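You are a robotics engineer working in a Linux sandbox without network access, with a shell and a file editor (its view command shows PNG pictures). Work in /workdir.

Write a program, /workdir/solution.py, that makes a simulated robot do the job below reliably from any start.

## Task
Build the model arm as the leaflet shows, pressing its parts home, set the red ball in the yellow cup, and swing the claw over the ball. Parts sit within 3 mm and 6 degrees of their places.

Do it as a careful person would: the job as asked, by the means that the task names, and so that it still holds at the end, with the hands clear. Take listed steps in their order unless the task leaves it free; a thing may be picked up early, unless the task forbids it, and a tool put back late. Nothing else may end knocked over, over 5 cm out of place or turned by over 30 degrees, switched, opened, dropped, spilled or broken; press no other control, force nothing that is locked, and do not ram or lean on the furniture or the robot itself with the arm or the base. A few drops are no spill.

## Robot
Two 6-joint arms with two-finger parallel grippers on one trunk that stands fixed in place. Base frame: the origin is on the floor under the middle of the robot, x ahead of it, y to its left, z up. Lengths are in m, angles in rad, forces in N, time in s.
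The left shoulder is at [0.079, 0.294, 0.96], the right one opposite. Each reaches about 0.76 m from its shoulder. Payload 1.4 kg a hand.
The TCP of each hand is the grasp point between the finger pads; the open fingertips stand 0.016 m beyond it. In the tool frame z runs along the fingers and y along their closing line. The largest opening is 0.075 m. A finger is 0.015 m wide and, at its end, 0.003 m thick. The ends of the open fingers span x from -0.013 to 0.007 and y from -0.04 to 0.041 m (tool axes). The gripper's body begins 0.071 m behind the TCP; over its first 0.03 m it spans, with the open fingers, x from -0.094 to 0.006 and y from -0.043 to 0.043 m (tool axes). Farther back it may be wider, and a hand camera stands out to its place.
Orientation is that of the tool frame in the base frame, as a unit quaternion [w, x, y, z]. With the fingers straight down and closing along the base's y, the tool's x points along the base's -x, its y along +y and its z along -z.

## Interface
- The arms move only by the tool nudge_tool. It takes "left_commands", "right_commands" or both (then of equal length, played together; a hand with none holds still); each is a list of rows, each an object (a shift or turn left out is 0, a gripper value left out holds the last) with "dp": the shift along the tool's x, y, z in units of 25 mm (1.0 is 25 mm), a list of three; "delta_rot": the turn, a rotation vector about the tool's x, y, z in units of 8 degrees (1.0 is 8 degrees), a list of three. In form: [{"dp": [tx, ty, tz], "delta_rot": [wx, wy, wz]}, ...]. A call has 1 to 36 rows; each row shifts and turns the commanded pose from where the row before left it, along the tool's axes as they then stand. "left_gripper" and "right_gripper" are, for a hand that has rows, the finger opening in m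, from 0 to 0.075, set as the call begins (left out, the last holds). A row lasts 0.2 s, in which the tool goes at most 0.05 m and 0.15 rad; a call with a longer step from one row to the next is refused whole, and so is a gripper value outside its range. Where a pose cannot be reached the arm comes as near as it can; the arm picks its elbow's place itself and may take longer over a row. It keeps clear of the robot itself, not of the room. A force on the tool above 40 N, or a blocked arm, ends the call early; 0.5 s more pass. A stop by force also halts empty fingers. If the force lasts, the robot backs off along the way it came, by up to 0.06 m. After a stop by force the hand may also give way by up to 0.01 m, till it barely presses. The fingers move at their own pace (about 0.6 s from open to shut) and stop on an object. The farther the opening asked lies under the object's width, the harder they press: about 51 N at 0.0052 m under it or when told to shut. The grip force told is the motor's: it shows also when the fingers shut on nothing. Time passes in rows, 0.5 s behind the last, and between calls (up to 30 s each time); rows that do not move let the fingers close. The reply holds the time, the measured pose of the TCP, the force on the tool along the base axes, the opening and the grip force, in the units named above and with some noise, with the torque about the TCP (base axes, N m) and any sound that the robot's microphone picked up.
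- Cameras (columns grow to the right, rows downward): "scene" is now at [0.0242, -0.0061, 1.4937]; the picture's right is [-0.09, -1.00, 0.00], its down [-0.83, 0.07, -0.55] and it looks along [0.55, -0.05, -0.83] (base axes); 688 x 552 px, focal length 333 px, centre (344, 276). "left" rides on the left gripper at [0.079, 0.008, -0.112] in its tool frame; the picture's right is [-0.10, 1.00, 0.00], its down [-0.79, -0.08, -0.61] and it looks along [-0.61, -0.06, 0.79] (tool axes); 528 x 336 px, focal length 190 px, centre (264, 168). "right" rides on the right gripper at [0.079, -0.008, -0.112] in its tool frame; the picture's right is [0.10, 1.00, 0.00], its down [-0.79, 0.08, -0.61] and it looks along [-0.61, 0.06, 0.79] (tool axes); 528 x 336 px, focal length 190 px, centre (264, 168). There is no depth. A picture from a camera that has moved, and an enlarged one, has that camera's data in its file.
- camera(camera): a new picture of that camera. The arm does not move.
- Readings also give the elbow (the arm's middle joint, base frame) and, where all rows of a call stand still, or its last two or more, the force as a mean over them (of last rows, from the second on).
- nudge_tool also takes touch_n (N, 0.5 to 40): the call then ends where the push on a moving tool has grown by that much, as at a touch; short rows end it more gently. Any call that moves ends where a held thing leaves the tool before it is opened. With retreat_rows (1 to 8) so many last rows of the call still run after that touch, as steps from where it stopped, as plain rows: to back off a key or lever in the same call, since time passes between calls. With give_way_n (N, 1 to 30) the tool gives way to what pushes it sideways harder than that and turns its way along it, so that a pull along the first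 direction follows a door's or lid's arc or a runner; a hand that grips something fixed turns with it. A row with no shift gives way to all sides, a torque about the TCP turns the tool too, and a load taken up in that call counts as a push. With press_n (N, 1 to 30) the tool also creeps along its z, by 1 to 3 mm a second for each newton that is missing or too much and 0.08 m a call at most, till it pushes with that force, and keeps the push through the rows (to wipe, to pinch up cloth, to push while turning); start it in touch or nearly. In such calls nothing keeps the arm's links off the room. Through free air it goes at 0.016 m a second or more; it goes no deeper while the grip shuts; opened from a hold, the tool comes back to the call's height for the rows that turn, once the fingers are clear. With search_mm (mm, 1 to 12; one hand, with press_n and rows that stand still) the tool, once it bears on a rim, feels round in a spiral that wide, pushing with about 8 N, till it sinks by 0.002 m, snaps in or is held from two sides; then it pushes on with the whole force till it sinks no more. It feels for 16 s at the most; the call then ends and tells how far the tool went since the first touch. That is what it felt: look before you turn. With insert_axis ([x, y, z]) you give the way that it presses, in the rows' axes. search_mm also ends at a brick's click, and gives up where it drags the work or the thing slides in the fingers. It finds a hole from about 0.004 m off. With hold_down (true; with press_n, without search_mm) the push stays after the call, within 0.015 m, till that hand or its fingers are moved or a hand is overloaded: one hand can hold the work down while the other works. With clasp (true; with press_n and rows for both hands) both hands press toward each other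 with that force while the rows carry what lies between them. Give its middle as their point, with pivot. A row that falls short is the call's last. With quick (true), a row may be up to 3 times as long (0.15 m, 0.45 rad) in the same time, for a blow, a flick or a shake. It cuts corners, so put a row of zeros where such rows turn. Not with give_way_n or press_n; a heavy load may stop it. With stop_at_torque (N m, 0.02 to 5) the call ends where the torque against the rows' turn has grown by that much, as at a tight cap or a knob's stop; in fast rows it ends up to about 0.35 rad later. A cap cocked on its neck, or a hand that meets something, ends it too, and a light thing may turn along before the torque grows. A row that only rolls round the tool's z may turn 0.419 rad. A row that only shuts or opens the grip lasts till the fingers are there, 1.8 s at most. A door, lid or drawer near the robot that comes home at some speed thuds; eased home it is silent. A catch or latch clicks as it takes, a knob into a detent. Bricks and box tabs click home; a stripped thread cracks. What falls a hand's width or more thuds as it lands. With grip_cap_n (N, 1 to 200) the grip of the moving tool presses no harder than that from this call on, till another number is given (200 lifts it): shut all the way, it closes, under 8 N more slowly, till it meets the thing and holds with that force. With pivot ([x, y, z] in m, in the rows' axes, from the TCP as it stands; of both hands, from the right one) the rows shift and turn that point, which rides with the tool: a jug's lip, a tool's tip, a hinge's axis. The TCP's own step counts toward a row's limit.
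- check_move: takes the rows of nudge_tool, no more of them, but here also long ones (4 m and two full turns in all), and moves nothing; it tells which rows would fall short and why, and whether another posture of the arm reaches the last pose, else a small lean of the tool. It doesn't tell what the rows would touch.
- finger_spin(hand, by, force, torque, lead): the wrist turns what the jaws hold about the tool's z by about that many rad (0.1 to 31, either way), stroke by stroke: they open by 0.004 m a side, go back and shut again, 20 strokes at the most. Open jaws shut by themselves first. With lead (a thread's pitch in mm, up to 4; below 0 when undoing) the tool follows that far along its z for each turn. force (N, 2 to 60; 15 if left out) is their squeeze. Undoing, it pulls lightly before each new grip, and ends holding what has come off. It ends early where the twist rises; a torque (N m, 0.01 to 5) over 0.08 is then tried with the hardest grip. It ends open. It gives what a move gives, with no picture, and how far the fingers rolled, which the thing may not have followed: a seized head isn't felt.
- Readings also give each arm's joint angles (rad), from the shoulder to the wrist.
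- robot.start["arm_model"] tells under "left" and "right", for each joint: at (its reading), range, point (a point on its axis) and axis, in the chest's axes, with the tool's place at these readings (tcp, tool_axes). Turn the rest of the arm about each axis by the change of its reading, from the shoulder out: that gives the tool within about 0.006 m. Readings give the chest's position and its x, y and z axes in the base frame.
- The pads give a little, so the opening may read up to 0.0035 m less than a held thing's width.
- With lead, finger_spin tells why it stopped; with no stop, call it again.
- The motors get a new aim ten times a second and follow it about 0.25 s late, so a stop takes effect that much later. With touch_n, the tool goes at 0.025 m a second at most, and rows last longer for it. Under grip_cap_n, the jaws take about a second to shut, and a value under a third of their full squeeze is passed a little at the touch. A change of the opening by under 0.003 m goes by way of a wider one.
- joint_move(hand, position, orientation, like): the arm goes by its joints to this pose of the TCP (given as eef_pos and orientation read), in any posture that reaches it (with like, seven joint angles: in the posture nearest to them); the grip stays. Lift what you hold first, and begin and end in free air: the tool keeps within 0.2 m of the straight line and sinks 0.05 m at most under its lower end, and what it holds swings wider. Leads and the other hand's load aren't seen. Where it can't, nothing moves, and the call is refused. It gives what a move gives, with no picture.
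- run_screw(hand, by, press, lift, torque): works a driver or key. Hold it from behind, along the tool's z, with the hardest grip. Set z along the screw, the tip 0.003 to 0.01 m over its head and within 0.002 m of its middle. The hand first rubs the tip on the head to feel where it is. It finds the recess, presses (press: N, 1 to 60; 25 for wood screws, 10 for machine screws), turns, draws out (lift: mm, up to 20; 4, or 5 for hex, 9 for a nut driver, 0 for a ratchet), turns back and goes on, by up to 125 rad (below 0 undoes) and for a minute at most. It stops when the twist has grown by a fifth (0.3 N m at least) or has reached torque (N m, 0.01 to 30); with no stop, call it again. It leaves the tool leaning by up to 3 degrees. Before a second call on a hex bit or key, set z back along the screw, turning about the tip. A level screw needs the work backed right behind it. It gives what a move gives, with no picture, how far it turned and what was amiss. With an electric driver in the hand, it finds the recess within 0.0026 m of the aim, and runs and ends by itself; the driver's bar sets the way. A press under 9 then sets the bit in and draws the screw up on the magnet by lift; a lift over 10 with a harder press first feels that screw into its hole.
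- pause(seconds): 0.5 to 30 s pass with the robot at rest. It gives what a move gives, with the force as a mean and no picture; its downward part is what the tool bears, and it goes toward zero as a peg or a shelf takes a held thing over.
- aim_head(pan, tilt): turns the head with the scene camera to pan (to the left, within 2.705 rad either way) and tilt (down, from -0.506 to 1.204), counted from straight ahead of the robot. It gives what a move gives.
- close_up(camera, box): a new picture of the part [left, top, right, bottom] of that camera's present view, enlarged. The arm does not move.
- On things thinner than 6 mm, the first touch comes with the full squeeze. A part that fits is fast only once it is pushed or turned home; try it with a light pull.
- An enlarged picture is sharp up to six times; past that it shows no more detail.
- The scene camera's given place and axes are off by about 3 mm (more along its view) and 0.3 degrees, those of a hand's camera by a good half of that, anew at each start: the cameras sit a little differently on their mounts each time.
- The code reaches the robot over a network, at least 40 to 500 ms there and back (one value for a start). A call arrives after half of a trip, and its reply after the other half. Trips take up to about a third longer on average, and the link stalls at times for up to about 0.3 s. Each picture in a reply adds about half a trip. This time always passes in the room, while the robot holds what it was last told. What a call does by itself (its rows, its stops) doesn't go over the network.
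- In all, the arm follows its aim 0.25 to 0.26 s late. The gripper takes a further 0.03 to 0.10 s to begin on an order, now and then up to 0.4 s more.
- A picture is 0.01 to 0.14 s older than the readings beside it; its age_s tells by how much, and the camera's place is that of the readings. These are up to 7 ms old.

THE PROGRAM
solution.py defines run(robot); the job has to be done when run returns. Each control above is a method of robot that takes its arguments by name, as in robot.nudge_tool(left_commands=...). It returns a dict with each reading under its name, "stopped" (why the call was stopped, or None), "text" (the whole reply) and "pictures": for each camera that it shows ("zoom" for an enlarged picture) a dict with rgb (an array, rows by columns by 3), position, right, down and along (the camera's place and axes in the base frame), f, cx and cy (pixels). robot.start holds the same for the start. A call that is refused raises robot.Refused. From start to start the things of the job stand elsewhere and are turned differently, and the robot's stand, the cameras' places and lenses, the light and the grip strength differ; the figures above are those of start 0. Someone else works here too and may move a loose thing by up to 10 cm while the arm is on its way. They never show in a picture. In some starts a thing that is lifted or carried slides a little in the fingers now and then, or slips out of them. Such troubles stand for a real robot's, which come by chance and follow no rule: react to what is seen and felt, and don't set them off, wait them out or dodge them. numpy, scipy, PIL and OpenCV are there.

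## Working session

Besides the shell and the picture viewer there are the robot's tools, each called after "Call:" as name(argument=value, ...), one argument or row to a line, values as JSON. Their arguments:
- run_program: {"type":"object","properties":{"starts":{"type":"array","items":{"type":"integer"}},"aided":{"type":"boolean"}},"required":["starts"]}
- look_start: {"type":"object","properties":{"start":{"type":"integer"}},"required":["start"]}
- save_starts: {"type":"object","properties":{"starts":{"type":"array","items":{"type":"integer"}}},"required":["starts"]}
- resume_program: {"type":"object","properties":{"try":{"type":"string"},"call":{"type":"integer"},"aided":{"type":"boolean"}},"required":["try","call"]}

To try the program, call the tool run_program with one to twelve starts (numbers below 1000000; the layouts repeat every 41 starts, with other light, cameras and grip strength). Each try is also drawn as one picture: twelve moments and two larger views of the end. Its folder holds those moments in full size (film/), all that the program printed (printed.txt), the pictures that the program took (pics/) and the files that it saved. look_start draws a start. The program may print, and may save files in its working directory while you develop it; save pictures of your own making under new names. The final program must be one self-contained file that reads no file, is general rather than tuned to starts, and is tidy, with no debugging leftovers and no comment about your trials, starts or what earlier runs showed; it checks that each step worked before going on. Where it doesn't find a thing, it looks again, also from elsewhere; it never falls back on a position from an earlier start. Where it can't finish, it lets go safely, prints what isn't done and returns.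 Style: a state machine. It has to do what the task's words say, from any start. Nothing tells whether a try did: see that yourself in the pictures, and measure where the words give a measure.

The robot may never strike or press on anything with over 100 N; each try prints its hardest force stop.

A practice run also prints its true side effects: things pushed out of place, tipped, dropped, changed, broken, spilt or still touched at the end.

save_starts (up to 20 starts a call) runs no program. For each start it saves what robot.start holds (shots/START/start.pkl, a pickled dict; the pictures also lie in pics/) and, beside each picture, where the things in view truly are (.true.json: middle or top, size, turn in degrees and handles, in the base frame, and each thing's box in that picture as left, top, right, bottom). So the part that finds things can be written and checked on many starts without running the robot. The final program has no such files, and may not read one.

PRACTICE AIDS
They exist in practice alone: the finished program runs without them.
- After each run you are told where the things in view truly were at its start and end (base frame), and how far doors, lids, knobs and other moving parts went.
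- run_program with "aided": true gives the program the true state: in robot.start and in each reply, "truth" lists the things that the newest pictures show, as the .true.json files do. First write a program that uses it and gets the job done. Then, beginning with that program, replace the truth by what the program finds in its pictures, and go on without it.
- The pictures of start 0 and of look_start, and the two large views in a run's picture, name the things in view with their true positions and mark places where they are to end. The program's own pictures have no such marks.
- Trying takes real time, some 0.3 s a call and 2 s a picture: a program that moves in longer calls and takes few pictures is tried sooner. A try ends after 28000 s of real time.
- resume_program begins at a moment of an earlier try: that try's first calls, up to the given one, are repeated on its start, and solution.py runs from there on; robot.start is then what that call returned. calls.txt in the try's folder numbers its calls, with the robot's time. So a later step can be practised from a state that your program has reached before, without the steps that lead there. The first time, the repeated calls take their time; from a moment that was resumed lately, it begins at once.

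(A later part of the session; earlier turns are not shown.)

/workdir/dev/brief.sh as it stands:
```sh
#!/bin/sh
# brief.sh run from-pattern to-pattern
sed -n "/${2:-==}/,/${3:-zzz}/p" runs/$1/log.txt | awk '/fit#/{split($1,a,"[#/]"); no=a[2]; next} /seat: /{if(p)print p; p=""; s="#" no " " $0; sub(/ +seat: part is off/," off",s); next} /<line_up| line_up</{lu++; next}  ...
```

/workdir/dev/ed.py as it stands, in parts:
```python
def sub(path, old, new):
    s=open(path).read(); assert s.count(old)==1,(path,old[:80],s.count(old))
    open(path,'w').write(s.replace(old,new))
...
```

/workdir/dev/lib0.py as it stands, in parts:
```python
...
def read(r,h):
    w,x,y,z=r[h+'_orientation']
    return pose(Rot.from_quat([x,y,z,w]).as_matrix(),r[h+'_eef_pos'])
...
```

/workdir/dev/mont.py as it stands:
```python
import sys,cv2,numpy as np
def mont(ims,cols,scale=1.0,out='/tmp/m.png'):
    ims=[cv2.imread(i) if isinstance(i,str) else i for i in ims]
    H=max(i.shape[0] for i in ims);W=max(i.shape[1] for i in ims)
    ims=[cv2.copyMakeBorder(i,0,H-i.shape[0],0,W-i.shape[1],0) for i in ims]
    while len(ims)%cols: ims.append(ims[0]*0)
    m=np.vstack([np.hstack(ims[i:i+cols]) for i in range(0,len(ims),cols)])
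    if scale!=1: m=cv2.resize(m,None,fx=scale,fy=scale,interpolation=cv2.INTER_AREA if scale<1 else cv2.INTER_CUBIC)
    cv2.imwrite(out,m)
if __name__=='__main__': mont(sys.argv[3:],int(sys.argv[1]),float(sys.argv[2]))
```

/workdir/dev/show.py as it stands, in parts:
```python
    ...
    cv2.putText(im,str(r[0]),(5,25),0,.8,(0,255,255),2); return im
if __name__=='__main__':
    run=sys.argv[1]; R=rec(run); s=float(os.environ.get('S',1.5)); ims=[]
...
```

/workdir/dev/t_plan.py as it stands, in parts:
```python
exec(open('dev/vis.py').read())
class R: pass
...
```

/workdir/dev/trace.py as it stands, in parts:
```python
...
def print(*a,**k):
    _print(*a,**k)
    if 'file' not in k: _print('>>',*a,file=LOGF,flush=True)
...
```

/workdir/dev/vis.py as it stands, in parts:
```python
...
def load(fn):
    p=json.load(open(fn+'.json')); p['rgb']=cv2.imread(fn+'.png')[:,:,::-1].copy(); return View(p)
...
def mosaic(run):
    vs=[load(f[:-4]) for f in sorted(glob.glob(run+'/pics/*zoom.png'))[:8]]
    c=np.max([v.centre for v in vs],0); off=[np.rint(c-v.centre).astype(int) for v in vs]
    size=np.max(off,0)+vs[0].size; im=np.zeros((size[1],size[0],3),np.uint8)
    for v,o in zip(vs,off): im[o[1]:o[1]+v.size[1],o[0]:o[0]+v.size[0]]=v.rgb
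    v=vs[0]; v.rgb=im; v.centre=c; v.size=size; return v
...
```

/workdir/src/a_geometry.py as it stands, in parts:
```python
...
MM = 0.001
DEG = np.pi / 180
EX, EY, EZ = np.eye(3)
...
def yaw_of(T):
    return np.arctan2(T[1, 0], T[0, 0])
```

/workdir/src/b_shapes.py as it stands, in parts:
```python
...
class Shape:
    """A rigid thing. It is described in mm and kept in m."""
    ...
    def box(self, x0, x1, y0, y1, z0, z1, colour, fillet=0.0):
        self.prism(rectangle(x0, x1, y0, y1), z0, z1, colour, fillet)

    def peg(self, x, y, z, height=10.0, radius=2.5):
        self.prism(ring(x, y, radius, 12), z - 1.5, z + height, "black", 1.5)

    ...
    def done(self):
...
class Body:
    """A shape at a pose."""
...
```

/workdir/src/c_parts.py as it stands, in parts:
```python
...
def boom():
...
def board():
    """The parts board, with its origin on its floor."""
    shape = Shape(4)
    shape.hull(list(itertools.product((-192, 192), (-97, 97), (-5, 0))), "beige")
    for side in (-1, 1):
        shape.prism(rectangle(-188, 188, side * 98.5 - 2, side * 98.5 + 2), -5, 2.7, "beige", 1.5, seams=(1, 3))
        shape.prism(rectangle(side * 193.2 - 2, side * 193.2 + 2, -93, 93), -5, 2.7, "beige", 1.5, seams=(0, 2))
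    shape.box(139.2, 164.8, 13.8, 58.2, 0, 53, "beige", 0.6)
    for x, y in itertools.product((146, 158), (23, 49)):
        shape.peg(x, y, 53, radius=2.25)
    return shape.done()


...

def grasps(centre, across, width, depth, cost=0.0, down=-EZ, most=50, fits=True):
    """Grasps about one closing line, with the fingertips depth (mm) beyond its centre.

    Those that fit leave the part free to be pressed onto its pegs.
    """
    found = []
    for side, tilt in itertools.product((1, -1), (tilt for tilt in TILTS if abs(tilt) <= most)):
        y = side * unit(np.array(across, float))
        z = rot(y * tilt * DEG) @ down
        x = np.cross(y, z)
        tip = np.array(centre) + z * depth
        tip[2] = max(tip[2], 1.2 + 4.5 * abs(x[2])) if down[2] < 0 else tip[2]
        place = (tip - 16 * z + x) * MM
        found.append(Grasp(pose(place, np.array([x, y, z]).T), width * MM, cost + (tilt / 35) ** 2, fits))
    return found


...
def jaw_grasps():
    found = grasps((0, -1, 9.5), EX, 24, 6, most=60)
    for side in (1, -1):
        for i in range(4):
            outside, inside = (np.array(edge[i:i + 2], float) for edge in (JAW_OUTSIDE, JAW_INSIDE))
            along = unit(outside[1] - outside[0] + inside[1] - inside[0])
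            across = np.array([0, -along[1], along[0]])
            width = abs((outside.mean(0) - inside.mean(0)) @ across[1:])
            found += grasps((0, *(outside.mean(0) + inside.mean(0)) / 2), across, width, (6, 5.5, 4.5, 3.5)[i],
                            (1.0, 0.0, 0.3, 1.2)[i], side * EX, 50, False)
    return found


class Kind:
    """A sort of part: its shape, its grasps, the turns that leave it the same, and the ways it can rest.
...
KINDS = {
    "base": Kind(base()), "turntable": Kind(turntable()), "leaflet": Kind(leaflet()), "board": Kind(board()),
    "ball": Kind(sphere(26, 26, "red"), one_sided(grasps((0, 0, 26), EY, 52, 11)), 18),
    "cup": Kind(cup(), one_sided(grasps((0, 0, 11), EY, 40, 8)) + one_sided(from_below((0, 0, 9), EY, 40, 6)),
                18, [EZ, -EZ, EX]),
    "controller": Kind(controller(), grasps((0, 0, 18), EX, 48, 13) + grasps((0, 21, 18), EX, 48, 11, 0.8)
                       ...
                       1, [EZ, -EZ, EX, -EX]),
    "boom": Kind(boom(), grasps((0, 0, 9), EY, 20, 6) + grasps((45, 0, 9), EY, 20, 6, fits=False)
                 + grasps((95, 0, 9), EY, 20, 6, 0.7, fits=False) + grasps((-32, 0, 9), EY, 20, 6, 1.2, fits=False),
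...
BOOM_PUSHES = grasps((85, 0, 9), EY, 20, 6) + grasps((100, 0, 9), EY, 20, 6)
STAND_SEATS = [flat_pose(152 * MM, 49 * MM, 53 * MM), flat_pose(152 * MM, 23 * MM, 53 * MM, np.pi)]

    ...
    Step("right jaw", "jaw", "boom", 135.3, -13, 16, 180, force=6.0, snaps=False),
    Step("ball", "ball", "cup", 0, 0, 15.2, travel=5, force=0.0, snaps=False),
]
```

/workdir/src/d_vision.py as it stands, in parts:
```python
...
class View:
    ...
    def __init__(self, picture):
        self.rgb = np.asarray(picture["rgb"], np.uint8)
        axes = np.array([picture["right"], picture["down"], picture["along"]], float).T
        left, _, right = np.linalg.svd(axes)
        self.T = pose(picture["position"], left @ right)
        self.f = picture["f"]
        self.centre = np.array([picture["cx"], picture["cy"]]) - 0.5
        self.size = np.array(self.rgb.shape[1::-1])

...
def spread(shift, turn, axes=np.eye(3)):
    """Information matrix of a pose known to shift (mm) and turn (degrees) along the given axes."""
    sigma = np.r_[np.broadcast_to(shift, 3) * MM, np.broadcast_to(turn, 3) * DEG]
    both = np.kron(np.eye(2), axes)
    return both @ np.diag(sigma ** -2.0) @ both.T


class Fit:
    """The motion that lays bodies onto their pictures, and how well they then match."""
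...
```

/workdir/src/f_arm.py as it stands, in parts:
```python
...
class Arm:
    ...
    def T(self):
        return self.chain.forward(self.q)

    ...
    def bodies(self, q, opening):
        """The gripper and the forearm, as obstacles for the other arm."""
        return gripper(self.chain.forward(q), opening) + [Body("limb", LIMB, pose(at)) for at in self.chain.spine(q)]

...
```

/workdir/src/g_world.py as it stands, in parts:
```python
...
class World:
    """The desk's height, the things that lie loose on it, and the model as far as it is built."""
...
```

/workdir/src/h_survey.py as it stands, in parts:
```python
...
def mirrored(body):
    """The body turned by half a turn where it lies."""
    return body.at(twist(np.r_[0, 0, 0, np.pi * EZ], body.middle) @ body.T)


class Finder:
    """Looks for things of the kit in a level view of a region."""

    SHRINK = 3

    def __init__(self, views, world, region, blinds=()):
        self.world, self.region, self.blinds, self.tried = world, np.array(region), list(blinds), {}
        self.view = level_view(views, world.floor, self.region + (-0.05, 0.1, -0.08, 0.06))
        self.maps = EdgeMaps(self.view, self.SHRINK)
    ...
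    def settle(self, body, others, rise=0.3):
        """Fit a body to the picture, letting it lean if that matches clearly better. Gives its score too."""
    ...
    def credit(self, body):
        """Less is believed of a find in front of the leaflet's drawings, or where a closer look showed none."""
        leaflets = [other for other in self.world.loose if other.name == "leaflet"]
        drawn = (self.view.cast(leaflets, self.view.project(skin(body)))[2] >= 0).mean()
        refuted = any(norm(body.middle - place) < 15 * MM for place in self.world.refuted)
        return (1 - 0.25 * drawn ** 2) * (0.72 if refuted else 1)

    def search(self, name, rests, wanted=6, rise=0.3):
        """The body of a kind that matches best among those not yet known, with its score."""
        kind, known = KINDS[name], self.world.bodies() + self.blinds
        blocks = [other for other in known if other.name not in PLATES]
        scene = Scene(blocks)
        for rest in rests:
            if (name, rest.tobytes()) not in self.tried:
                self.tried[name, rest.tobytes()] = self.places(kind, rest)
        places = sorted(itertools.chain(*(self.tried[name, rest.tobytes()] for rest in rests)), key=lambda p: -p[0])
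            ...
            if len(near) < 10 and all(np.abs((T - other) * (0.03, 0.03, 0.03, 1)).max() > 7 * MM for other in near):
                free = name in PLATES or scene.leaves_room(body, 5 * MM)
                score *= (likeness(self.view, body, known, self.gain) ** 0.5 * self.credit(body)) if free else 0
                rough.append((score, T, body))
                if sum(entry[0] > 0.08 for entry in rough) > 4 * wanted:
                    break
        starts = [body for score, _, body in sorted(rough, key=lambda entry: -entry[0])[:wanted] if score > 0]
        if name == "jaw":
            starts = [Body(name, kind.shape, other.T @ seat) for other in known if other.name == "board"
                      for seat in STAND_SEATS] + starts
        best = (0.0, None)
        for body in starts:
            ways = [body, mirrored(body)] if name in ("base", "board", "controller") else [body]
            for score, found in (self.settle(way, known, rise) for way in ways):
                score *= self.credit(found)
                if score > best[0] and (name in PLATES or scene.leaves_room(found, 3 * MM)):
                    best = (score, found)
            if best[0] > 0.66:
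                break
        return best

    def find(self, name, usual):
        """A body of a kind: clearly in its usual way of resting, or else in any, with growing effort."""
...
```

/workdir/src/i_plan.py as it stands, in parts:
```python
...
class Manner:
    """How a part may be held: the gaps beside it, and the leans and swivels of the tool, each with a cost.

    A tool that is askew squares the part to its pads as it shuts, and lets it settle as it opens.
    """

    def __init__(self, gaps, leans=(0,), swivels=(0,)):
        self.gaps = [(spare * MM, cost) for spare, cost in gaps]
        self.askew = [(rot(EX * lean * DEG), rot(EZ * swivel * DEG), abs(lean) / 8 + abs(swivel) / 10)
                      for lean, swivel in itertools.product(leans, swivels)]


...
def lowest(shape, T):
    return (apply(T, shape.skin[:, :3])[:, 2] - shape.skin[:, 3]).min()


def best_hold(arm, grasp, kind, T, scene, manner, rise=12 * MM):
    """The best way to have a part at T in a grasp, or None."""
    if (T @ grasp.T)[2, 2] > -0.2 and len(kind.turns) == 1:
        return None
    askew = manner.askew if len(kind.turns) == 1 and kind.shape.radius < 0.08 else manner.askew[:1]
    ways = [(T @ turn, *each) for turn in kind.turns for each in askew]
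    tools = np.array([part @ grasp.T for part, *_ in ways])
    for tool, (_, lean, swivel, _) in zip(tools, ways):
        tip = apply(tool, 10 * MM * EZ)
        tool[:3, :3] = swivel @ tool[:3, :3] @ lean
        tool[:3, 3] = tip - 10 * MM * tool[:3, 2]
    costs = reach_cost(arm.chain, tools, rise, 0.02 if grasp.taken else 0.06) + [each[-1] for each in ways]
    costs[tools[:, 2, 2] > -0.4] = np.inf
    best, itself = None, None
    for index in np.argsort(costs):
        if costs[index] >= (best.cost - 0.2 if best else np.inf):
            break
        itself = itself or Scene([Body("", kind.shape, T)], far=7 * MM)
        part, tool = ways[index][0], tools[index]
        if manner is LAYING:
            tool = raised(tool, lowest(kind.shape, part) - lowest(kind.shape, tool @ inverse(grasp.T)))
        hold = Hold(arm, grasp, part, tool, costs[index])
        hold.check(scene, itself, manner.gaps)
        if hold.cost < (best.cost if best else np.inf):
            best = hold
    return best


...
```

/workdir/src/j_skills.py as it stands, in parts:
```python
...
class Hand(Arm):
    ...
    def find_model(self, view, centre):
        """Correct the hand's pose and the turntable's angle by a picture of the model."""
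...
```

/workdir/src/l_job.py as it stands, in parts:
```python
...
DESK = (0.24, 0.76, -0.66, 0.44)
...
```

```bash
cd /workdir && grep -h 'MOUNT boom' runs/0{16,17,18,19,20}*/log.txt; C=2 S=1.4 python3 dev/show.py 020_start8 80 82 82r 87r
```

```text
== 502 call 300 MOUNT boom R(418,-267,133)t10/g38 c0.1 route 0.1
== 653 call 442 MOUNT boom R(483,-186,133)t31/g38 c0.2 route 0.2
== 530 call 302 MOUNT boom R(497,-407,135)t21/g38 c0.1 route 0.1
== 935 call 432 MOUNT boom R(559,-329,135)t30/g38 c0.1 route 0.1
== 437 call 234 MOUNT boom L(461,-172,135)t38/g38 c1.1 route 1.1
== 662 call 336 MOUNT boom R(483,-186,135)t45/g38 c0.2 route 0.2
== 811 call 464 MOUNT boom R(483,-186,135)t44/g38 c0.2 route 0.2
== 740 call 343 MOUNT boom R(517,-126,135)t39/g38 c1.8 route 1.8
== 760 call 357 MOUNT boom R(517,-126,135)t39/g38 c1.7 route 1.7grep: runs/017*/log.txt: No such file or directory
grep: runs/019*/log.txt: No such file or directory
```

View /tmp/m.png

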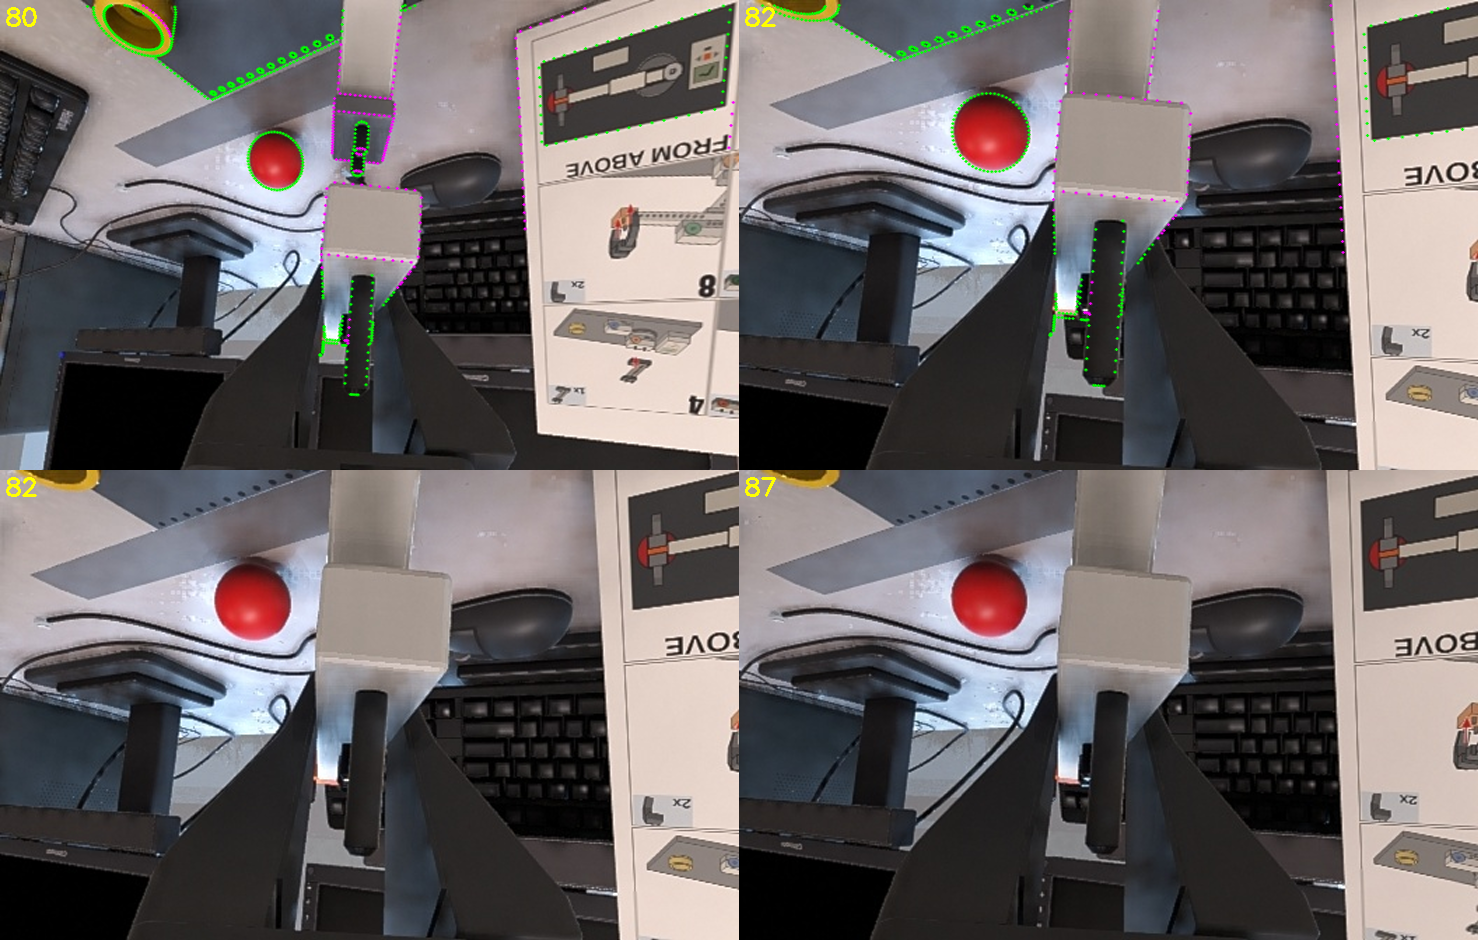

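```bash
cd /workdir && for s in 1 5; do W=190 dev/brief.sh 020_start$s | grep -v 'INSPECT\|^>> Tr\|RECOVER\|SURVEY' | sed -n '/green motor is in place/,$p' | cut -c1-190; done
```

```text
>> The green motor is in place.
  (choose cpu 17s)
== 728 call 418 PICK jaw L(410,-91,18)t18/g24 c0.7 route 8.9
== 767 call 431 HAND_OVER jaw L(460,70,160)t30/g18 c0.0 R(460,70,160)t79/g42 c0.0 route 6.7
== 803 call 451 MOUNT jaw R(570,-292,151)t20/g42 c0.6 route 0.6
#116 off [-0.1 -1.2 12.5 | 0.0 -0.4 -0.6] swing 54.2 grip [-1.0 -0.8 -0.8 | -0.5 -1.0 0.1] lu4
 l0.0 [-0.2 -0.1 10.2] l1.5 [-0.5 -0.3 7.6] l3.0 [-0.5 -0. 7.2] l4.5 [-0.2 0.9 7. ]
    after#117 off [-0.5 0.1 8.8 | 0.4 0.1 -0.3] swing 54.4 grip [-1.2 -1.2 -1.0 | -0.8 -0.9 -0.4]
#118 off [0.9 0.0 17.2 | 0.5 -0.6 -0.4] swing 54.3 grip [-0.9 -0.8 -0.8 | -0.6 -0.7 -0.0] lu0
 l0.0 [ 0.6 -0.5 7.8] l1.5 [0.9 0.2 7.7] l3.0 [ 1.1 -0.2 7.4] l4.5 [ 1.4 -0.5 7.1]
    after#119 off [0.6 0.3 9.0 | 0.5 0.5 -0.3] swing 54.1 grip [-1.1 -1.2 -1.0 | -0.8 -0.8 -0.1]
#121 off [1.3 0.5 18.2 | -0.2 -0.4 0.0] swing 54.1 grip [-1.1 -1.2 -0.4 | 0.4 -0.9 -0.2] lu8
 l0.0 [-0.4 0.3 9.5] l1.5 [-0.2 0. 7.3] l3.0 [-0.1 0. 7. ] l4.5 [-0.1 0.2 6.7]
    after#122 off [0.8 0.3 8.7 | 0.4 1.5 0.4] swing 54.2 grip [-1.2 -1.1 -0.9 | -0.8 -0.8 -0.2]
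#124 off [-1.4 0.6 16.7 | 0.4 1.9 0.4] swing 54.2 grip [-1.1 -1.3 -1.1 | -0.9 -0.9 -0.0] lu3
 l0.0 [-0.2 -0.1 7.9] l1.5 [0.7 0.1 7.7] l3.0 [0.9 0.3 7.5] l4.5 [0.9 1.1 7. ]
    after#125 off [-0.7 0.2 8.9 | 0.3 2.3 -0.2] swing 54.3 grip [-1.1 -1.1 -0.9 | -0.9 -0.8 -0.1]
#128 off [0.8 1.0 15.3 | 0.9 0.9 -0.4] swing 54.0 grip [-1.0 -1.1 -0.9 | -0.9 -0.5 -0.2] lu4
 l0.0 [ 1.5 -0.8 7. ] l1.5 [ 1.5 -0.7 6.6] l3.0 [1.6 0. 6.3] p2 [ 2.4 -1.1 8.9] p4 [ 2.5 -0.6 6.3] p4 [ 2.6 -0. 6.1] p6 [ 3.2 -1.4 5.8]
>> capped at 520
>> calls 521, time 883, cpu 179
>> The green motor is in place.
  (choose cpu 11s)
== 640 call 342 PICK jaw L(495,145,17)t12/g24 c0.8 route 9.5
== 680 call 357 HAND_OVER jaw L(393,70,160)t47/g18 c0.0 R(393,70,160)t69/g42 c0.0 route 7.5
== 723 call 378 MOUNT jaw R(580,-237,151)t30/g42 c1.6 route 1.6
#98 off [0.7 0.9 14.9 | 0.1 -0.0 0.0] swing 55.7 grip [-2.2 1.5 -0.6 | 0.8 0.1 -0.1] lu7
 l0.0 [ 0.2 -0.5 8.5] l1.5 [ 0.3 -0.1 8.5] l3.0 [0.2 0.8 7.7] l4.5 [ 0.6 -0.7 7.7]
    after#99 off [0.2 0.5 9.2 | 0.6 -0.1 -0.1] swing 55.7 grip [-2.1 1.5 -0.3 | -0.0 0.2 -0.1]
#101 off [0.2 -1.0 14.1 | -0.5 0.6 0.6] swing 55.7 grip [-2.2 1.5 -0.6 | 0.8 -0.2 -0.3] lu4
 l0.0 [ 0.1 -1.1 11.8] l1.5 [-0. -1. 8.5] l3.0 [-0.1 -0.4 8.3] l4.5 [-0.3 0.7 8. ]
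    after#102 off [-0.2 0.2 9.1 | 0.3 0.5 0.5] swing 55.6 grip [-2.1 1.4 -0.3 | 0.1 0.1 -0.1]
#104 off [2.3 -0.6 16.6 | -0.8 0.2 0.1] swing 55.7 grip [-2.1 1.3 -0.6 | 0.9 0.3 0.2] lu5
 l0.0 [-0.1 -0. 7. ] l1.5 [-0. 0.5 7. ] l3.0 [-0.1 -0.1 6.9] l4.5 [-1.1 -0.7 -2.1] p2 [-0.8 -0.4 -1.9] p4 [-0.4 0. -2. ] p6 [-0.6 -0.1 -2.5]
>> The left jaw is in place.
== 790 call 429 PICK jaw L(323,-85,15)t9/g28L c3.0 route 10.2
== 822 call 442 HAND_OVER jaw L(393,70,160)t32/g22 c0.0 R(393,70,160)t55/g42 c0.0 route 6.8
== 864 call 460 MOUNT jaw R(565,-260,151)t30/g42 c1.1 route 1.1
#119 off [0.4 0.4 15.3 | 0.1 -1.2 -0.8] swing 55.7 grip [2.1 -1.2 -0.8 | -2.2 -0.4 0.2] lu8
 l0.0 [ 0.4 1.1 12. ] l1.5 [-0.7 1.6 2.5] p2 [-0.2 0.3 -0.4] p2 [-0.2 0.6 0.4] p4 [ 0.4 -0.5 0.3] p6 [ 0.7 0. -1. ]
>> The right jaw is in place.
== 900 call 484 PICK ball R(479,-404,-0)t0/g70 c0.0 route 0.0
== 923 call 497 MOUNT ball R(441,-318,32)t1/g70 c0.0 route 0.0
#126 off [4.1 -0.2 11.5 | -0.2 -0.8 0.0] swing 55.4 grip [-3.2 1.9 -1.9 | 0.0 0.5 0.0] lu2
 l0.0 [-0.4 -0.2 3.7] l0.0 [-0.5 -0.2 3.6] l0.0 [-0.5 -0.1 3.6] l0.0 [-0.6 -0.1 3.5]
    after#127 off [-0.9 -0.4 4.2 | 0.0 0.5 -0.0] swing 55.4 grip [-2.7 2.1 -2.4 | 0.0 0.6 0.0]
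#129 off [3.3 -0.4 10.0 | -0.3 -0.3 0.0] swing 55.4 grip [-3.1 1.9 -1.9 | 0.0 0.5 0.0] lu2
 l0.0 [-0.7 0. 2.5] l0.0 [-0.7 0.1 2.4] l0.0 [-0.7 0.1 2.3] l0.0 [-0.9 0.1 2.3]
>> capped at 520
>> calls 521, time 949, cpu 150
```

```bash
cd /workdir && sed -n '/call 378 MOUNT/,/call 484 PICK/p' runs/020_start5/log.txt | grep -E 'inspect|find_seat|INSPECT' | cut -c1-150; C=3 S=1.0 python3 dev/show.py 020_start1 117 117r 119r 122 122r 125r; cp /tmp/m.png /tmp/m1.png;  C=3 S=1.0 python3 dev/show.py 020_start5 99 99r 105 105r 120 120r; python3 -c "
import cv2,numpy as np; cv2.imwrite('/tmp/m.png',np.vstack([cv2.imread('/tmp/m1.png'),cv2.imread('/tmp/m.png')]))"
```

```text
     fit#95/319 find_seat boom [0.5 -0.8 0.5 | 0.1 0.0 0.2] m0.87 n432
     fit#96/323 find_seat boom [0.5 -1.0 0.9 | -0.1 -0.4 0.2] m0.74 n318
     fit#97/327 find_seat boom [-0.0 -1.3 1.1 | -0.2 -0.5 -0.0] m0.76 n332
     fit#98/331 find_seat boom [0.2 -1.8 1.4 | -0.2 -0.3 -0.0] m0.73 n346
     fit#99/335 find_seat boom [0.1 -2.2 0.7 | -0.2 -0.2 -0.0] m0.74 n301
     fit#100/339 find_seat boom [0.3 -1.5 1.2 | -0.1 -0.4 0.2] m0.75 n331
     fit#101/343 find_seat boom [0.1 -2.0 1.7 | -0.2 -0.4 0.0] m0.73 n333
     fit#102/347 find_seat boom [0.1 -1.6 1.3 | -0.4 -0.4 0.1] m0.74 n303
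     fit#103/351 find_seat boom [0.3 -2.3 1.8 | -0.2 -0.3 0.1] m0.73 n352
     fit#104/355 find_seat boom [-0.2 -2.0 2.1 | -0.2 -0.5 -0.0] m0.74 n360
== 790 call 428 INSPECT  
     fit#105/358 inspect jaw [1.2 0.4 -0.1 | -0.6 0.5 -0.3] m0.88 n74
     fit#105/359 inspect jaw [1.2 0.4 -0.1 | -0.6 0.5 -0.3] m0.87 n74
     fit#105/360 inspect jaw [2.4 0.8 10.5 | -0.6 1.1 -0.4] m0.30 n72
     fit#116/446 find_seat boom [0.6 -0.5 0.1 | 0.2 0.1 0.3] m0.94 n321
     fit#117/450 find_seat boom [-0.2 -1.7 1.0 | 0.3 0.2 0.2] m0.86 n281
     fit#118/454 find_seat boom [-0.7 -2.0 1.2 | 0.4 0.4 0.2] m0.88 n263
     fit#119/458 find_seat boom [-0.7 -2.3 1.5 | 0.4 0.4 0.2] m0.83 n273
== 900 call 483 INSPECT  
     fit#120/461 inspect jaw [-0.5 -1.6 1.2 | 0.3 0.1 0.3] m0.89 n131
     fit#120/462 inspect jaw [-0.5 -1.6 1.2 | 0.3 0.1 0.3] m0.89 n131
     fit#120/463 inspect jaw [1.4 1.7 13.0 | 0.3 1.1 1.3] m0.58 n133
```

View /tmp/m.png

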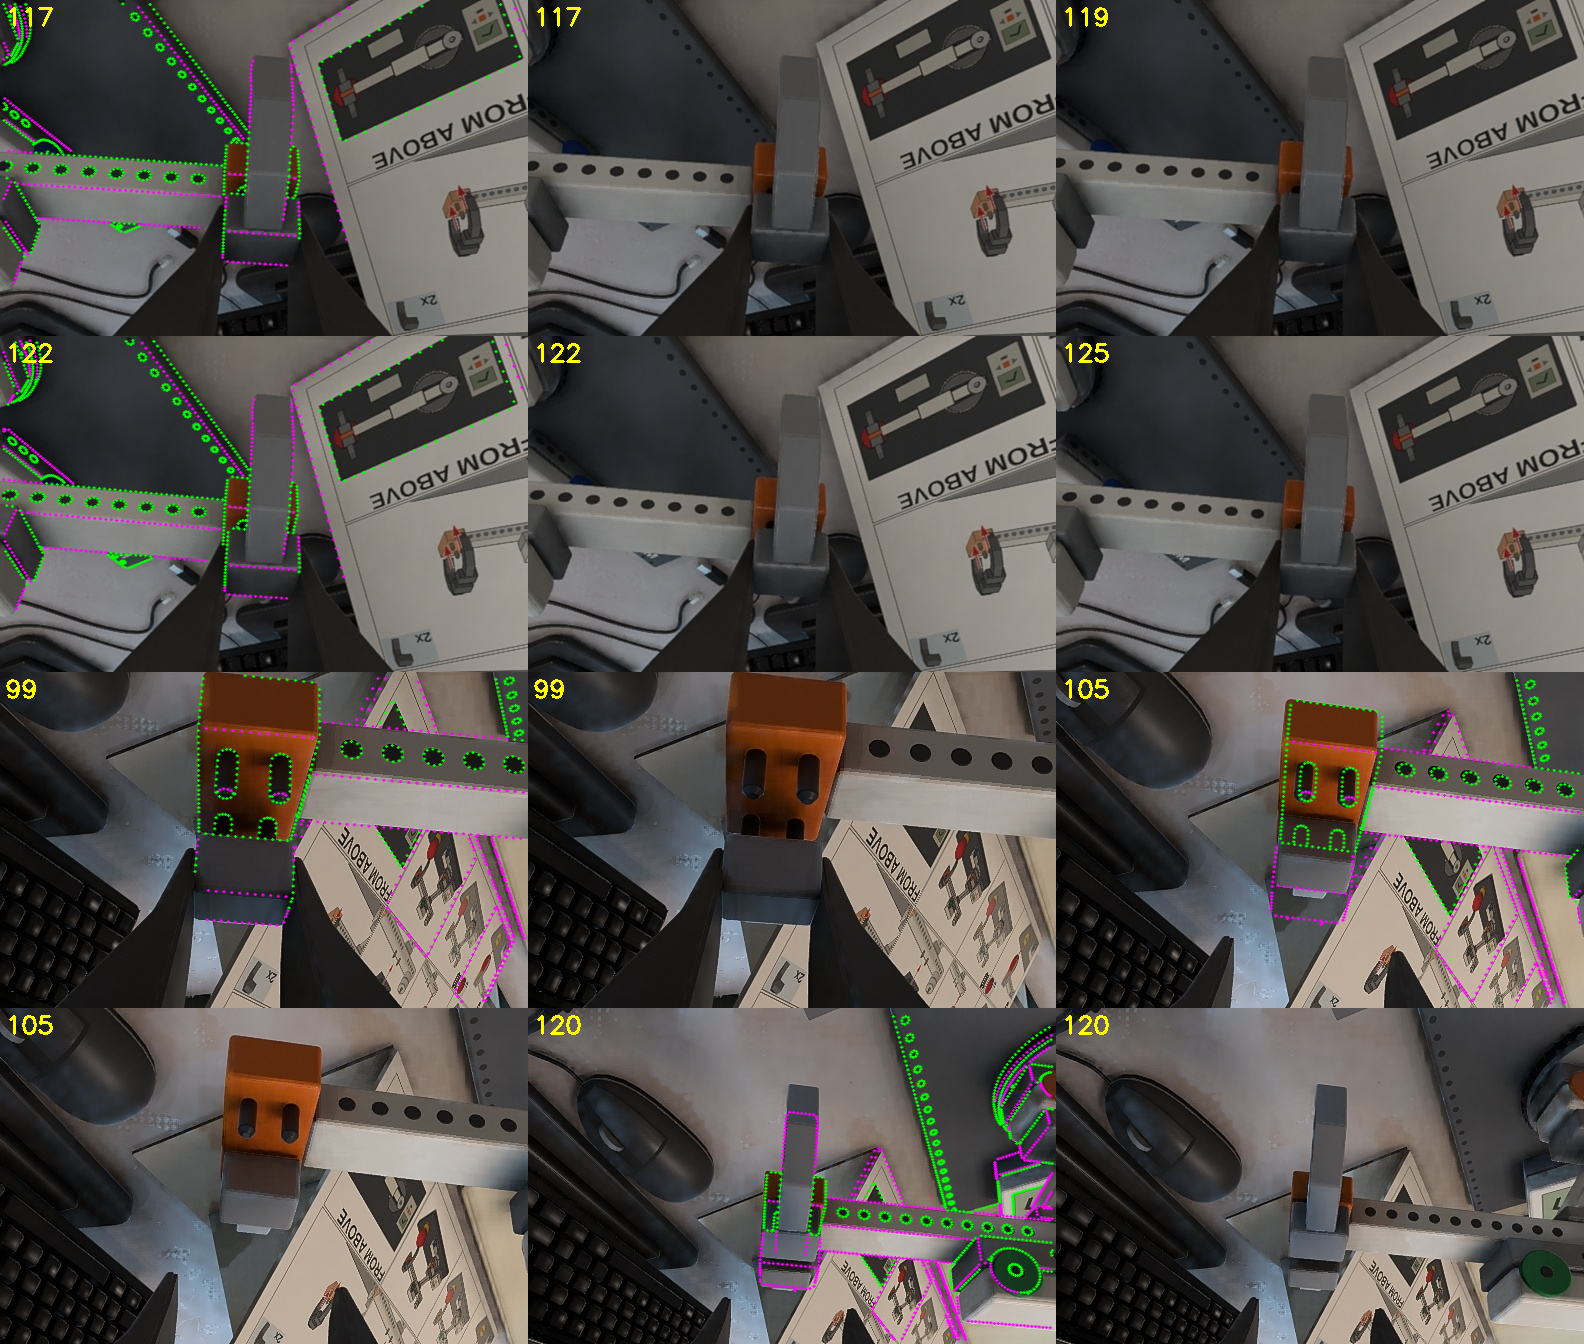

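```bash
cd /workdir && grep -l 'search_mm' dev/* runs/*/solution.py bak/*/* 2>/dev/null; grep -h 'search_mm' runs/*/calls.txt | head -5 | cut -c1-300; cat dev/e19.py | head -60; head -5 runs/020_start1/calls.txt | cut -c1-200; sed -n '455,470p' runs/020_start1/calls.txt | cut -c1-200
```

```text
np.set_printoptions(precision=2,suppress=True,linewidth=220)
def run(robot):
    w=World(); H={h:Hand(robot,h,w) for h in('left','right')}
    for h in H.values(): h.jump(PARKED)
    a=H['right']; m0=a.mount.copy()
    def cam(): return View(robot.close_up(camera='right',box=[100,100,300,227])["pictures"]["zoom"]).T
    def g(A,B): s=gap(A,B); return '%s %s'%(s[:3]/MM,s[3:]/DEG)
    for q in ([-0.28,0.3,1.75,0.66,1.42,-1.87],[0.4,.6,1.1,.9,1.6,0.04]):
        q=np.array(q); a.jump(q)
        for d in (0,.008,-.008,.05):
            if d: a.follow([a.q+d*np.array([1,0,0,0,0,0])])
            T1=a.told(a.reply); C1=cam(); r=robot.pause(seconds=1.0); T2=a.told(r); C2=cam()
            print(d,'told1->cam1',g(T1,C1@inverse(m0)),'told1->told2',g(T1,T2),'told2->cam2',g(T2,C2@inverse(m0)),'j0',a.reply['right_joint angles'][0],r['right_joint angles'][0])
            a.take(r)
1 1.2 s joint_move
2 2.7 s joint_move
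3 3.9 s aim_head
4 4.0 s camera
5 4.1 s close_up
455 819.0 s nudge_tool
456 819.1 s close_up
457 820.7 s nudge_tool
458 821.9 s nudge_tool
459 823.1 s nudge_tool
460 823.2 s close_up
461 824.8 s nudge_tool
462 825.8 s nudge_tool
463 826.8 s nudge_tool
464 827.8 s nudge_tool
465 828.8 s nudge_tool
466 829.5 s nudge_tool
467 829.6 s close_up
468 831.7 s nudge_tool
469 831.8 s close_up
470 833.2 s nudge_tool
```

```bash
cd /workdir
cat > dev/t_board.py <<'E'
exec(open('dev/vis.py').read())
def first_tiles(run):
    fs=sorted(glob.glob(run+'/pics/*zoom.png')); n=[int(os.path.basename(f)[:3]) for f in fs]; k=1
    while k<len(n) and n[k]==n[k-1]+1 and np.allclose(json.load(open(fs[k][:-4]+'.json'))['position'],json.load(open(fs[0][:-4]+'.json'))['position'],atol=1e-3): k+=1
    return [load(f[:-4]) for f in fs[:k]]
if __name__=='__main__':
  for run in sys.argv[1:]:
    w=World(); F=Finder(first_tiles('runs/'+run),w,DESK); F.find_model(); l=F.find('leaflet',True); w.loose+=[l] if l else []
    s,b=F.search('board',KINDS['board'].rests); o=run
    for way in (b,mirrored(b)):
        s,f=F.settle(way,w.bodies()); o+=' | yaw %.0f %.2f'%(yaw_of(f.T)/DEG,s)
        for seat in STAND_SEATS: o+=' j%.2f'%F.settle(Body('jaw',KINDS['jaw'].shape,f.T@seat),w.bodies()+[f])[0]
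        sh=Shape(); sh.box(139.2, 164.8, 13.8, 58.2, 0, 53, "beige", 0.6)
        for x, y in itertools.product((146, 158), (23, 49)): sh.peg(x, y, 53, radius=2.25)
        ft=Fit([F.view],[Body('',sh.done(),f.T)],w.bodies(),f.middle,spread((2,2,.3),(.1,.1,.5)),(6,4,3)); o+=' stand %.2f'%ft.match
    print(o,flush=True)
E
(python3 dev/t_board.py 020_start4 020_start1 020_start5 020_start8 020_start9 020_start10 018_start4 017_start0 017_start2 &  python3 dev/t_board.py 009_start2 009_start3 009_start4 009_start6 009_start14 009_start15 009_start16 014_start12 009_start1; wait) 2>&1
```

```text
020_start4 | yaw 90 0.63 j0.17 j0.16 stand 0.07 | yaw -90 0.58 j0.61 j0.69 stand 0.25
009_start2 | yaw -90 0.74 j0.74 j0.14 stand 0.61 | yaw 90 0.59 j0.20 j0.19 stand 0.08
020_start1 | yaw -90 0.88 j0.25 j0.11 stand 0.82 | yaw 91 0.48 j0.09 j0.21 stand 0.11
009_start3 | yaw -90 0.80 j0.67 j0.23 stand 0.55 | yaw 90 0.64 j0.11 j0.16 stand 0.11
020_start5 | yaw -90 0.87 j0.15 j0.17 stand 0.82 | yaw 90 0.70 j0.16 j0.14 stand 0.14
009_start4 | yaw -90 0.64 j0.60 j0.62 stand 0.23 | yaw 90 0.63 j0.18 j0.19 stand 0.07
020_start8 | yaw -90 0.87 j0.21 j0.20 stand 0.79 | yaw 91 0.42 j0.15 j0.20 stand 0.12
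009_start6 | yaw -88 0.91 j0.20 j0.16 stand 0.88 | yaw 92 0.67 j0.10 j0.17 stand 0.09
020_start9 | yaw -91 0.63 j0.27 j0.17 stand 0.81 | yaw 92 0.40 j0.12 j0.15 stand 0.14
009_start14 | yaw -91 0.67 j0.16 j0.19 stand 0.84 | yaw 90 0.60 j0.16 j0.17 stand 0.11
009_start15 | yaw -90 0.80 j0.13 j0.14 stand 0.75 | yaw 91 0.45 j0.15 j0.16 stand 0.13
020_start10 | yaw -90 0.79 j0.17 j0.12 stand 0.71 | yaw 91 0.45 j0.14 j0.18 stand 0.14
009_start16 | yaw -90 0.85 j0.25 j0.13 stand 0.85 | yaw 92 0.43 j0.09 j0.18 stand 0.11
Traceback (most recent call last):
  File "/workdir/dev/t_board.py", line 8, in <module>
    w=World(); F=Finder(first_tiles('runs/'+run),w,DESK); F.find_model(); l=F.find('leaflet',True); w.loose+=[l] if l else []
                 ~~~~~~^^^^^^^^^^^^^^^^^^^^^^^^^^^^^^^^^
  File "/workdir/src/h_survey.py", line 63, in __init__
    self.view = level_view(views, world.floor, self.region + (-0.05, 0.1, -0.08, 0.06))
                ~~~~~~~~~~^^^^^^^^^^^^^^^^^^^^^^^^^^^^^^^^^^^^^^^^^^^^^^^^^^^^^^^^^^^^^
  File "/workdir/src/h_survey.py", line 21, in level_view
    eye = views[0].eye
          ~~~~~^^^
IndexError: list index out of range
018_start4 | yaw 90 0.63 j0.17 j0.16 stand 0.07 | yaw -90 0.60 j0.62 j0.70 stand 0.26
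Traceback (most recent call last):
  File "/workdir/dev/t_board.py", line 8, in <module>
    w=World(); F=Finder(first_tiles('runs/'+run),w,DESK); F.find_model(); l=F.find('leaflet',True); w.loose+=[l] if l else []
                 ~~~~~~^^^^^^^^^^^^^^^^^^^^^^^^^^^^^^^^^
  File "/workdir/src/h_survey.py", line 63, in __init__
    self.view = level_view(views, world.floor, self.region + (-0.05, 0.1, -0.08, 0.06))
                ~~~~~~~~~~^^^^^^^^^^^^^^^^^^^^^^^^^^^^^^^^^^^^^^^^^^^^^^^^^^^^^^^^^^^^^
  File "/workdir/src/h_survey.py", line 21, in level_view
    eye = views[0].eye
          ~~~~~^^^
IndexError: list index out of range
```

```bash
cd /workdir && python3 -c "
import cv2
im=cv2.imread('runs/016_start3/film.png'); print(im.shape); cv2.imwrite('/tmp/m.png',cv2.resize(im[600:,:],None,fx=1.25,fy=1.25,interpolation=cv2.INTER_CUBIC))"
```

```text
(1000, 1280, 3)
```

View /tmp/m.png

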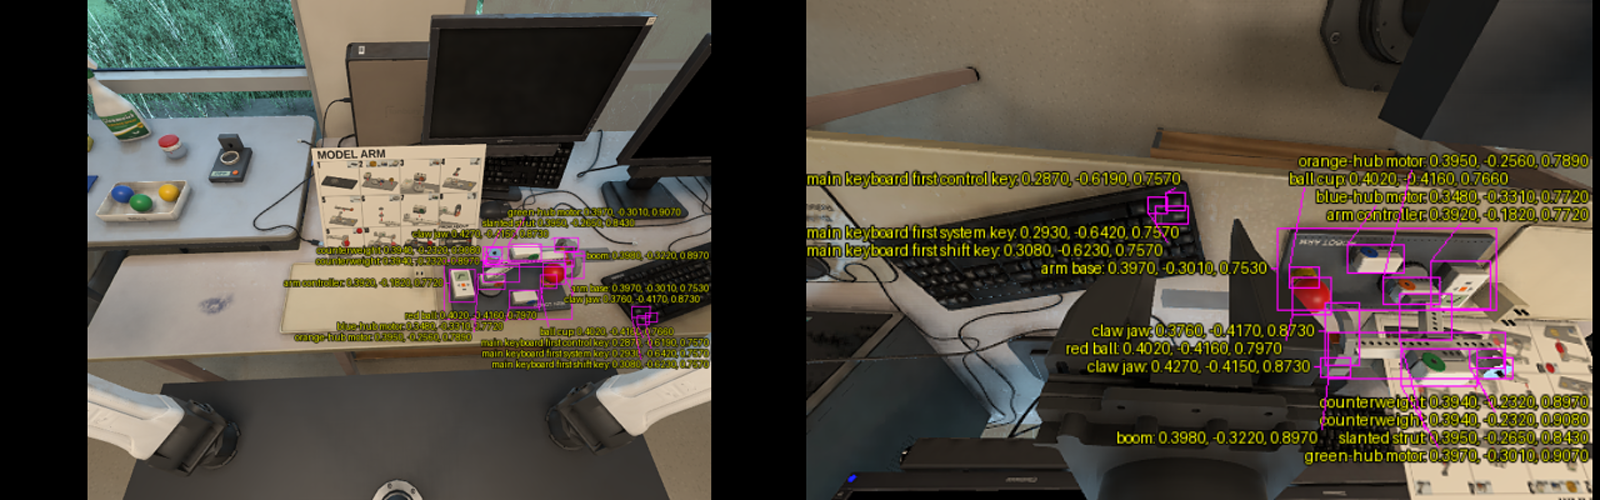

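```bash
cd /workdir && cat dev/ed.py && python3 - <<'P'
exec(open('dev/ed.py').read())
c='src/c_parts.py'
sub(c,'''    shape.box(139.2, 164.8, 13.8, 58.2, 0, 53, "beige", 0.6)
    for x, y in itertools.product((146, 158), (23, 49)):
        shape.peg(x, y, 53, radius=2.25)
    return shape.done()
''','''    return with_stand(shape)


def with_stand(shape):
    shape.box(139.2, 164.8, 13.8, 58.2, 0, 53, "beige", 0.6)
    for x, y in itertools.product((146, 158), (23, 49)):
        shape.peg(x, y, 53, radius=2.25)
    return shape.done()
''')
sub(c,'STAND_SEATS = [','STAND = with_stand(Shape())\nSTAND_SEATS = [')
sub(c,'''def grasps(centre, across, width, depth, cost=0.0, down=-EZ, most=50, fits=True):
    """Grasps about one closing line, with the fingertips depth (mm) beyond its centre.
''','''def grasps(centre, across, width, depth, cost=0.0, down=-EZ, most=50, fits=True, lowest=1.2):
    """Grasps about one closing line, with the fingertips depth (mm) beyond its centre but not under lowest.
''')
sub(c,'''        tip[2] = max(tip[2], 1.2 + 4.5 * abs(x[2])) if down[2] < 0 else tip[2]
''','''        tip[2] = max(tip[2], lowest + max(4.5 * x[2], -7 * x[2])) if down[2] < 0 else tip[2]
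''')
sub(c,'found = grasps((0, -1, 9.5), EX, 24, 6, most=60)','found = grasps((0, -1, 9.5), EX, 24, 6, most=60, lowest=3)')
sub(c,'''    "boom": Kind(boom(), grasps((0, 0, 9), EY, 20, 6) + grasps((45, 0, 9), EY, 20, 6, fits=False)''','''    "boom": Kind(boom(), grasps((0, 0, 9), EY, 20, 6, lowest=3.5) + grasps((45, 0, 9), EY, 20, 6, fits=False)''')
sub(c,'travel=5, force=0.0, snaps=False','travel=5, force=2.0, snaps=False')
h='src/h_survey.py'
sub(h,'''    def search(self, name, rests''','''    def stand_evidence(self, board, known):
        """How well the stand of a board shows, or a jaw that hangs on it."""
        fit = Fit([self.view], [Body("stand", STAND, board.T)], known, board.middle,
                  spread((2, 2, 0.3), (0.1, 0.1, 0.5)), (6, 4, 3))
        return max(fit.match, *(self.settle(jaw, known + [board])[0] for jaw in hanging_jaws(board)))

    def search(self, name, rests''')
sub(h,'''class Finder:''','''def hanging_jaws(board):
    return [Body("jaw", KINDS["jaw"].shape, board.T @ seat) for seat in STAND_SEATS]


class Finder:''')
sub(h,'''            starts = [Body(name, kind.shape, other.T @ seat) for other in known if other.name == "board"
                      for seat in STAND_SEATS] + starts
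''','''            starts = [jaw for other in known if other.name == "board" for jaw in hanging_jaws(other)] + starts
''')
sub(h,'''                score *= self.credit(found)
''','''                score *= self.credit(found)
                score += 0.5 * (self.stand_evidence(found, known) - 0.55) if name == "board" else 0
''')
i='src/i_plan.py'
sub(i,'''    askew = manner.askew if len(kind.turns) == 1 and kind.shape.radius < 0.08 else manner.askew[:1]
''','''    askew = manner.askew if len(kind.turns) == 1 and kind.shape.radius < 0.08 else manner.askew[:1]
    askew = [each for each in askew if grasp.width < 32 * MM or each[1][0, 0] == 1]
''')
sub(i,'''    A tool that is askew squares the part to its pads as it shuts, and lets it settle as it opens.
''','''    A tool that is askew squares the part to its pads as it shuts, and lets it settle as it opens.
    Only a narrow part swivels between the pads; a wide one jams.
''')
P
grep -n "askew" src/i_plan.py
```

```text
def sub(path, old, new):
    s=open(path).read(); assert s.count(old)==1,(path,old[:80],s.count(old))
    open(path,'w').write(s.replace(old,new))
def between_(path, start, end, new):
    s=open(path).read(); assert s.count(start)==1,(start,s.count(start)); i=s.index(start); j=s.index(end,i+1) if end else len(s)
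    open(path,'w').write(s[:i]+new+s[j:])
131:    A tool that is askew squares the part to its pads as it shuts, and lets it settle as it opens.
137:        self.askew = [(rot(EX * lean * DEG), rot(EZ * swivel * DEG), abs(lean) / 8 + abs(swivel) / 10)
155:    askew = manner.askew if len(kind.turns) == 1 and kind.shape.radius < 0.08 else manner.askew[:1]
156:    askew = [each for each in askew if grasp.width < 32 * MM or each[1][0, 0] == 1]
157:    ways = [(T @ turn, *each) for turn in kind.turns for each in askew]
```

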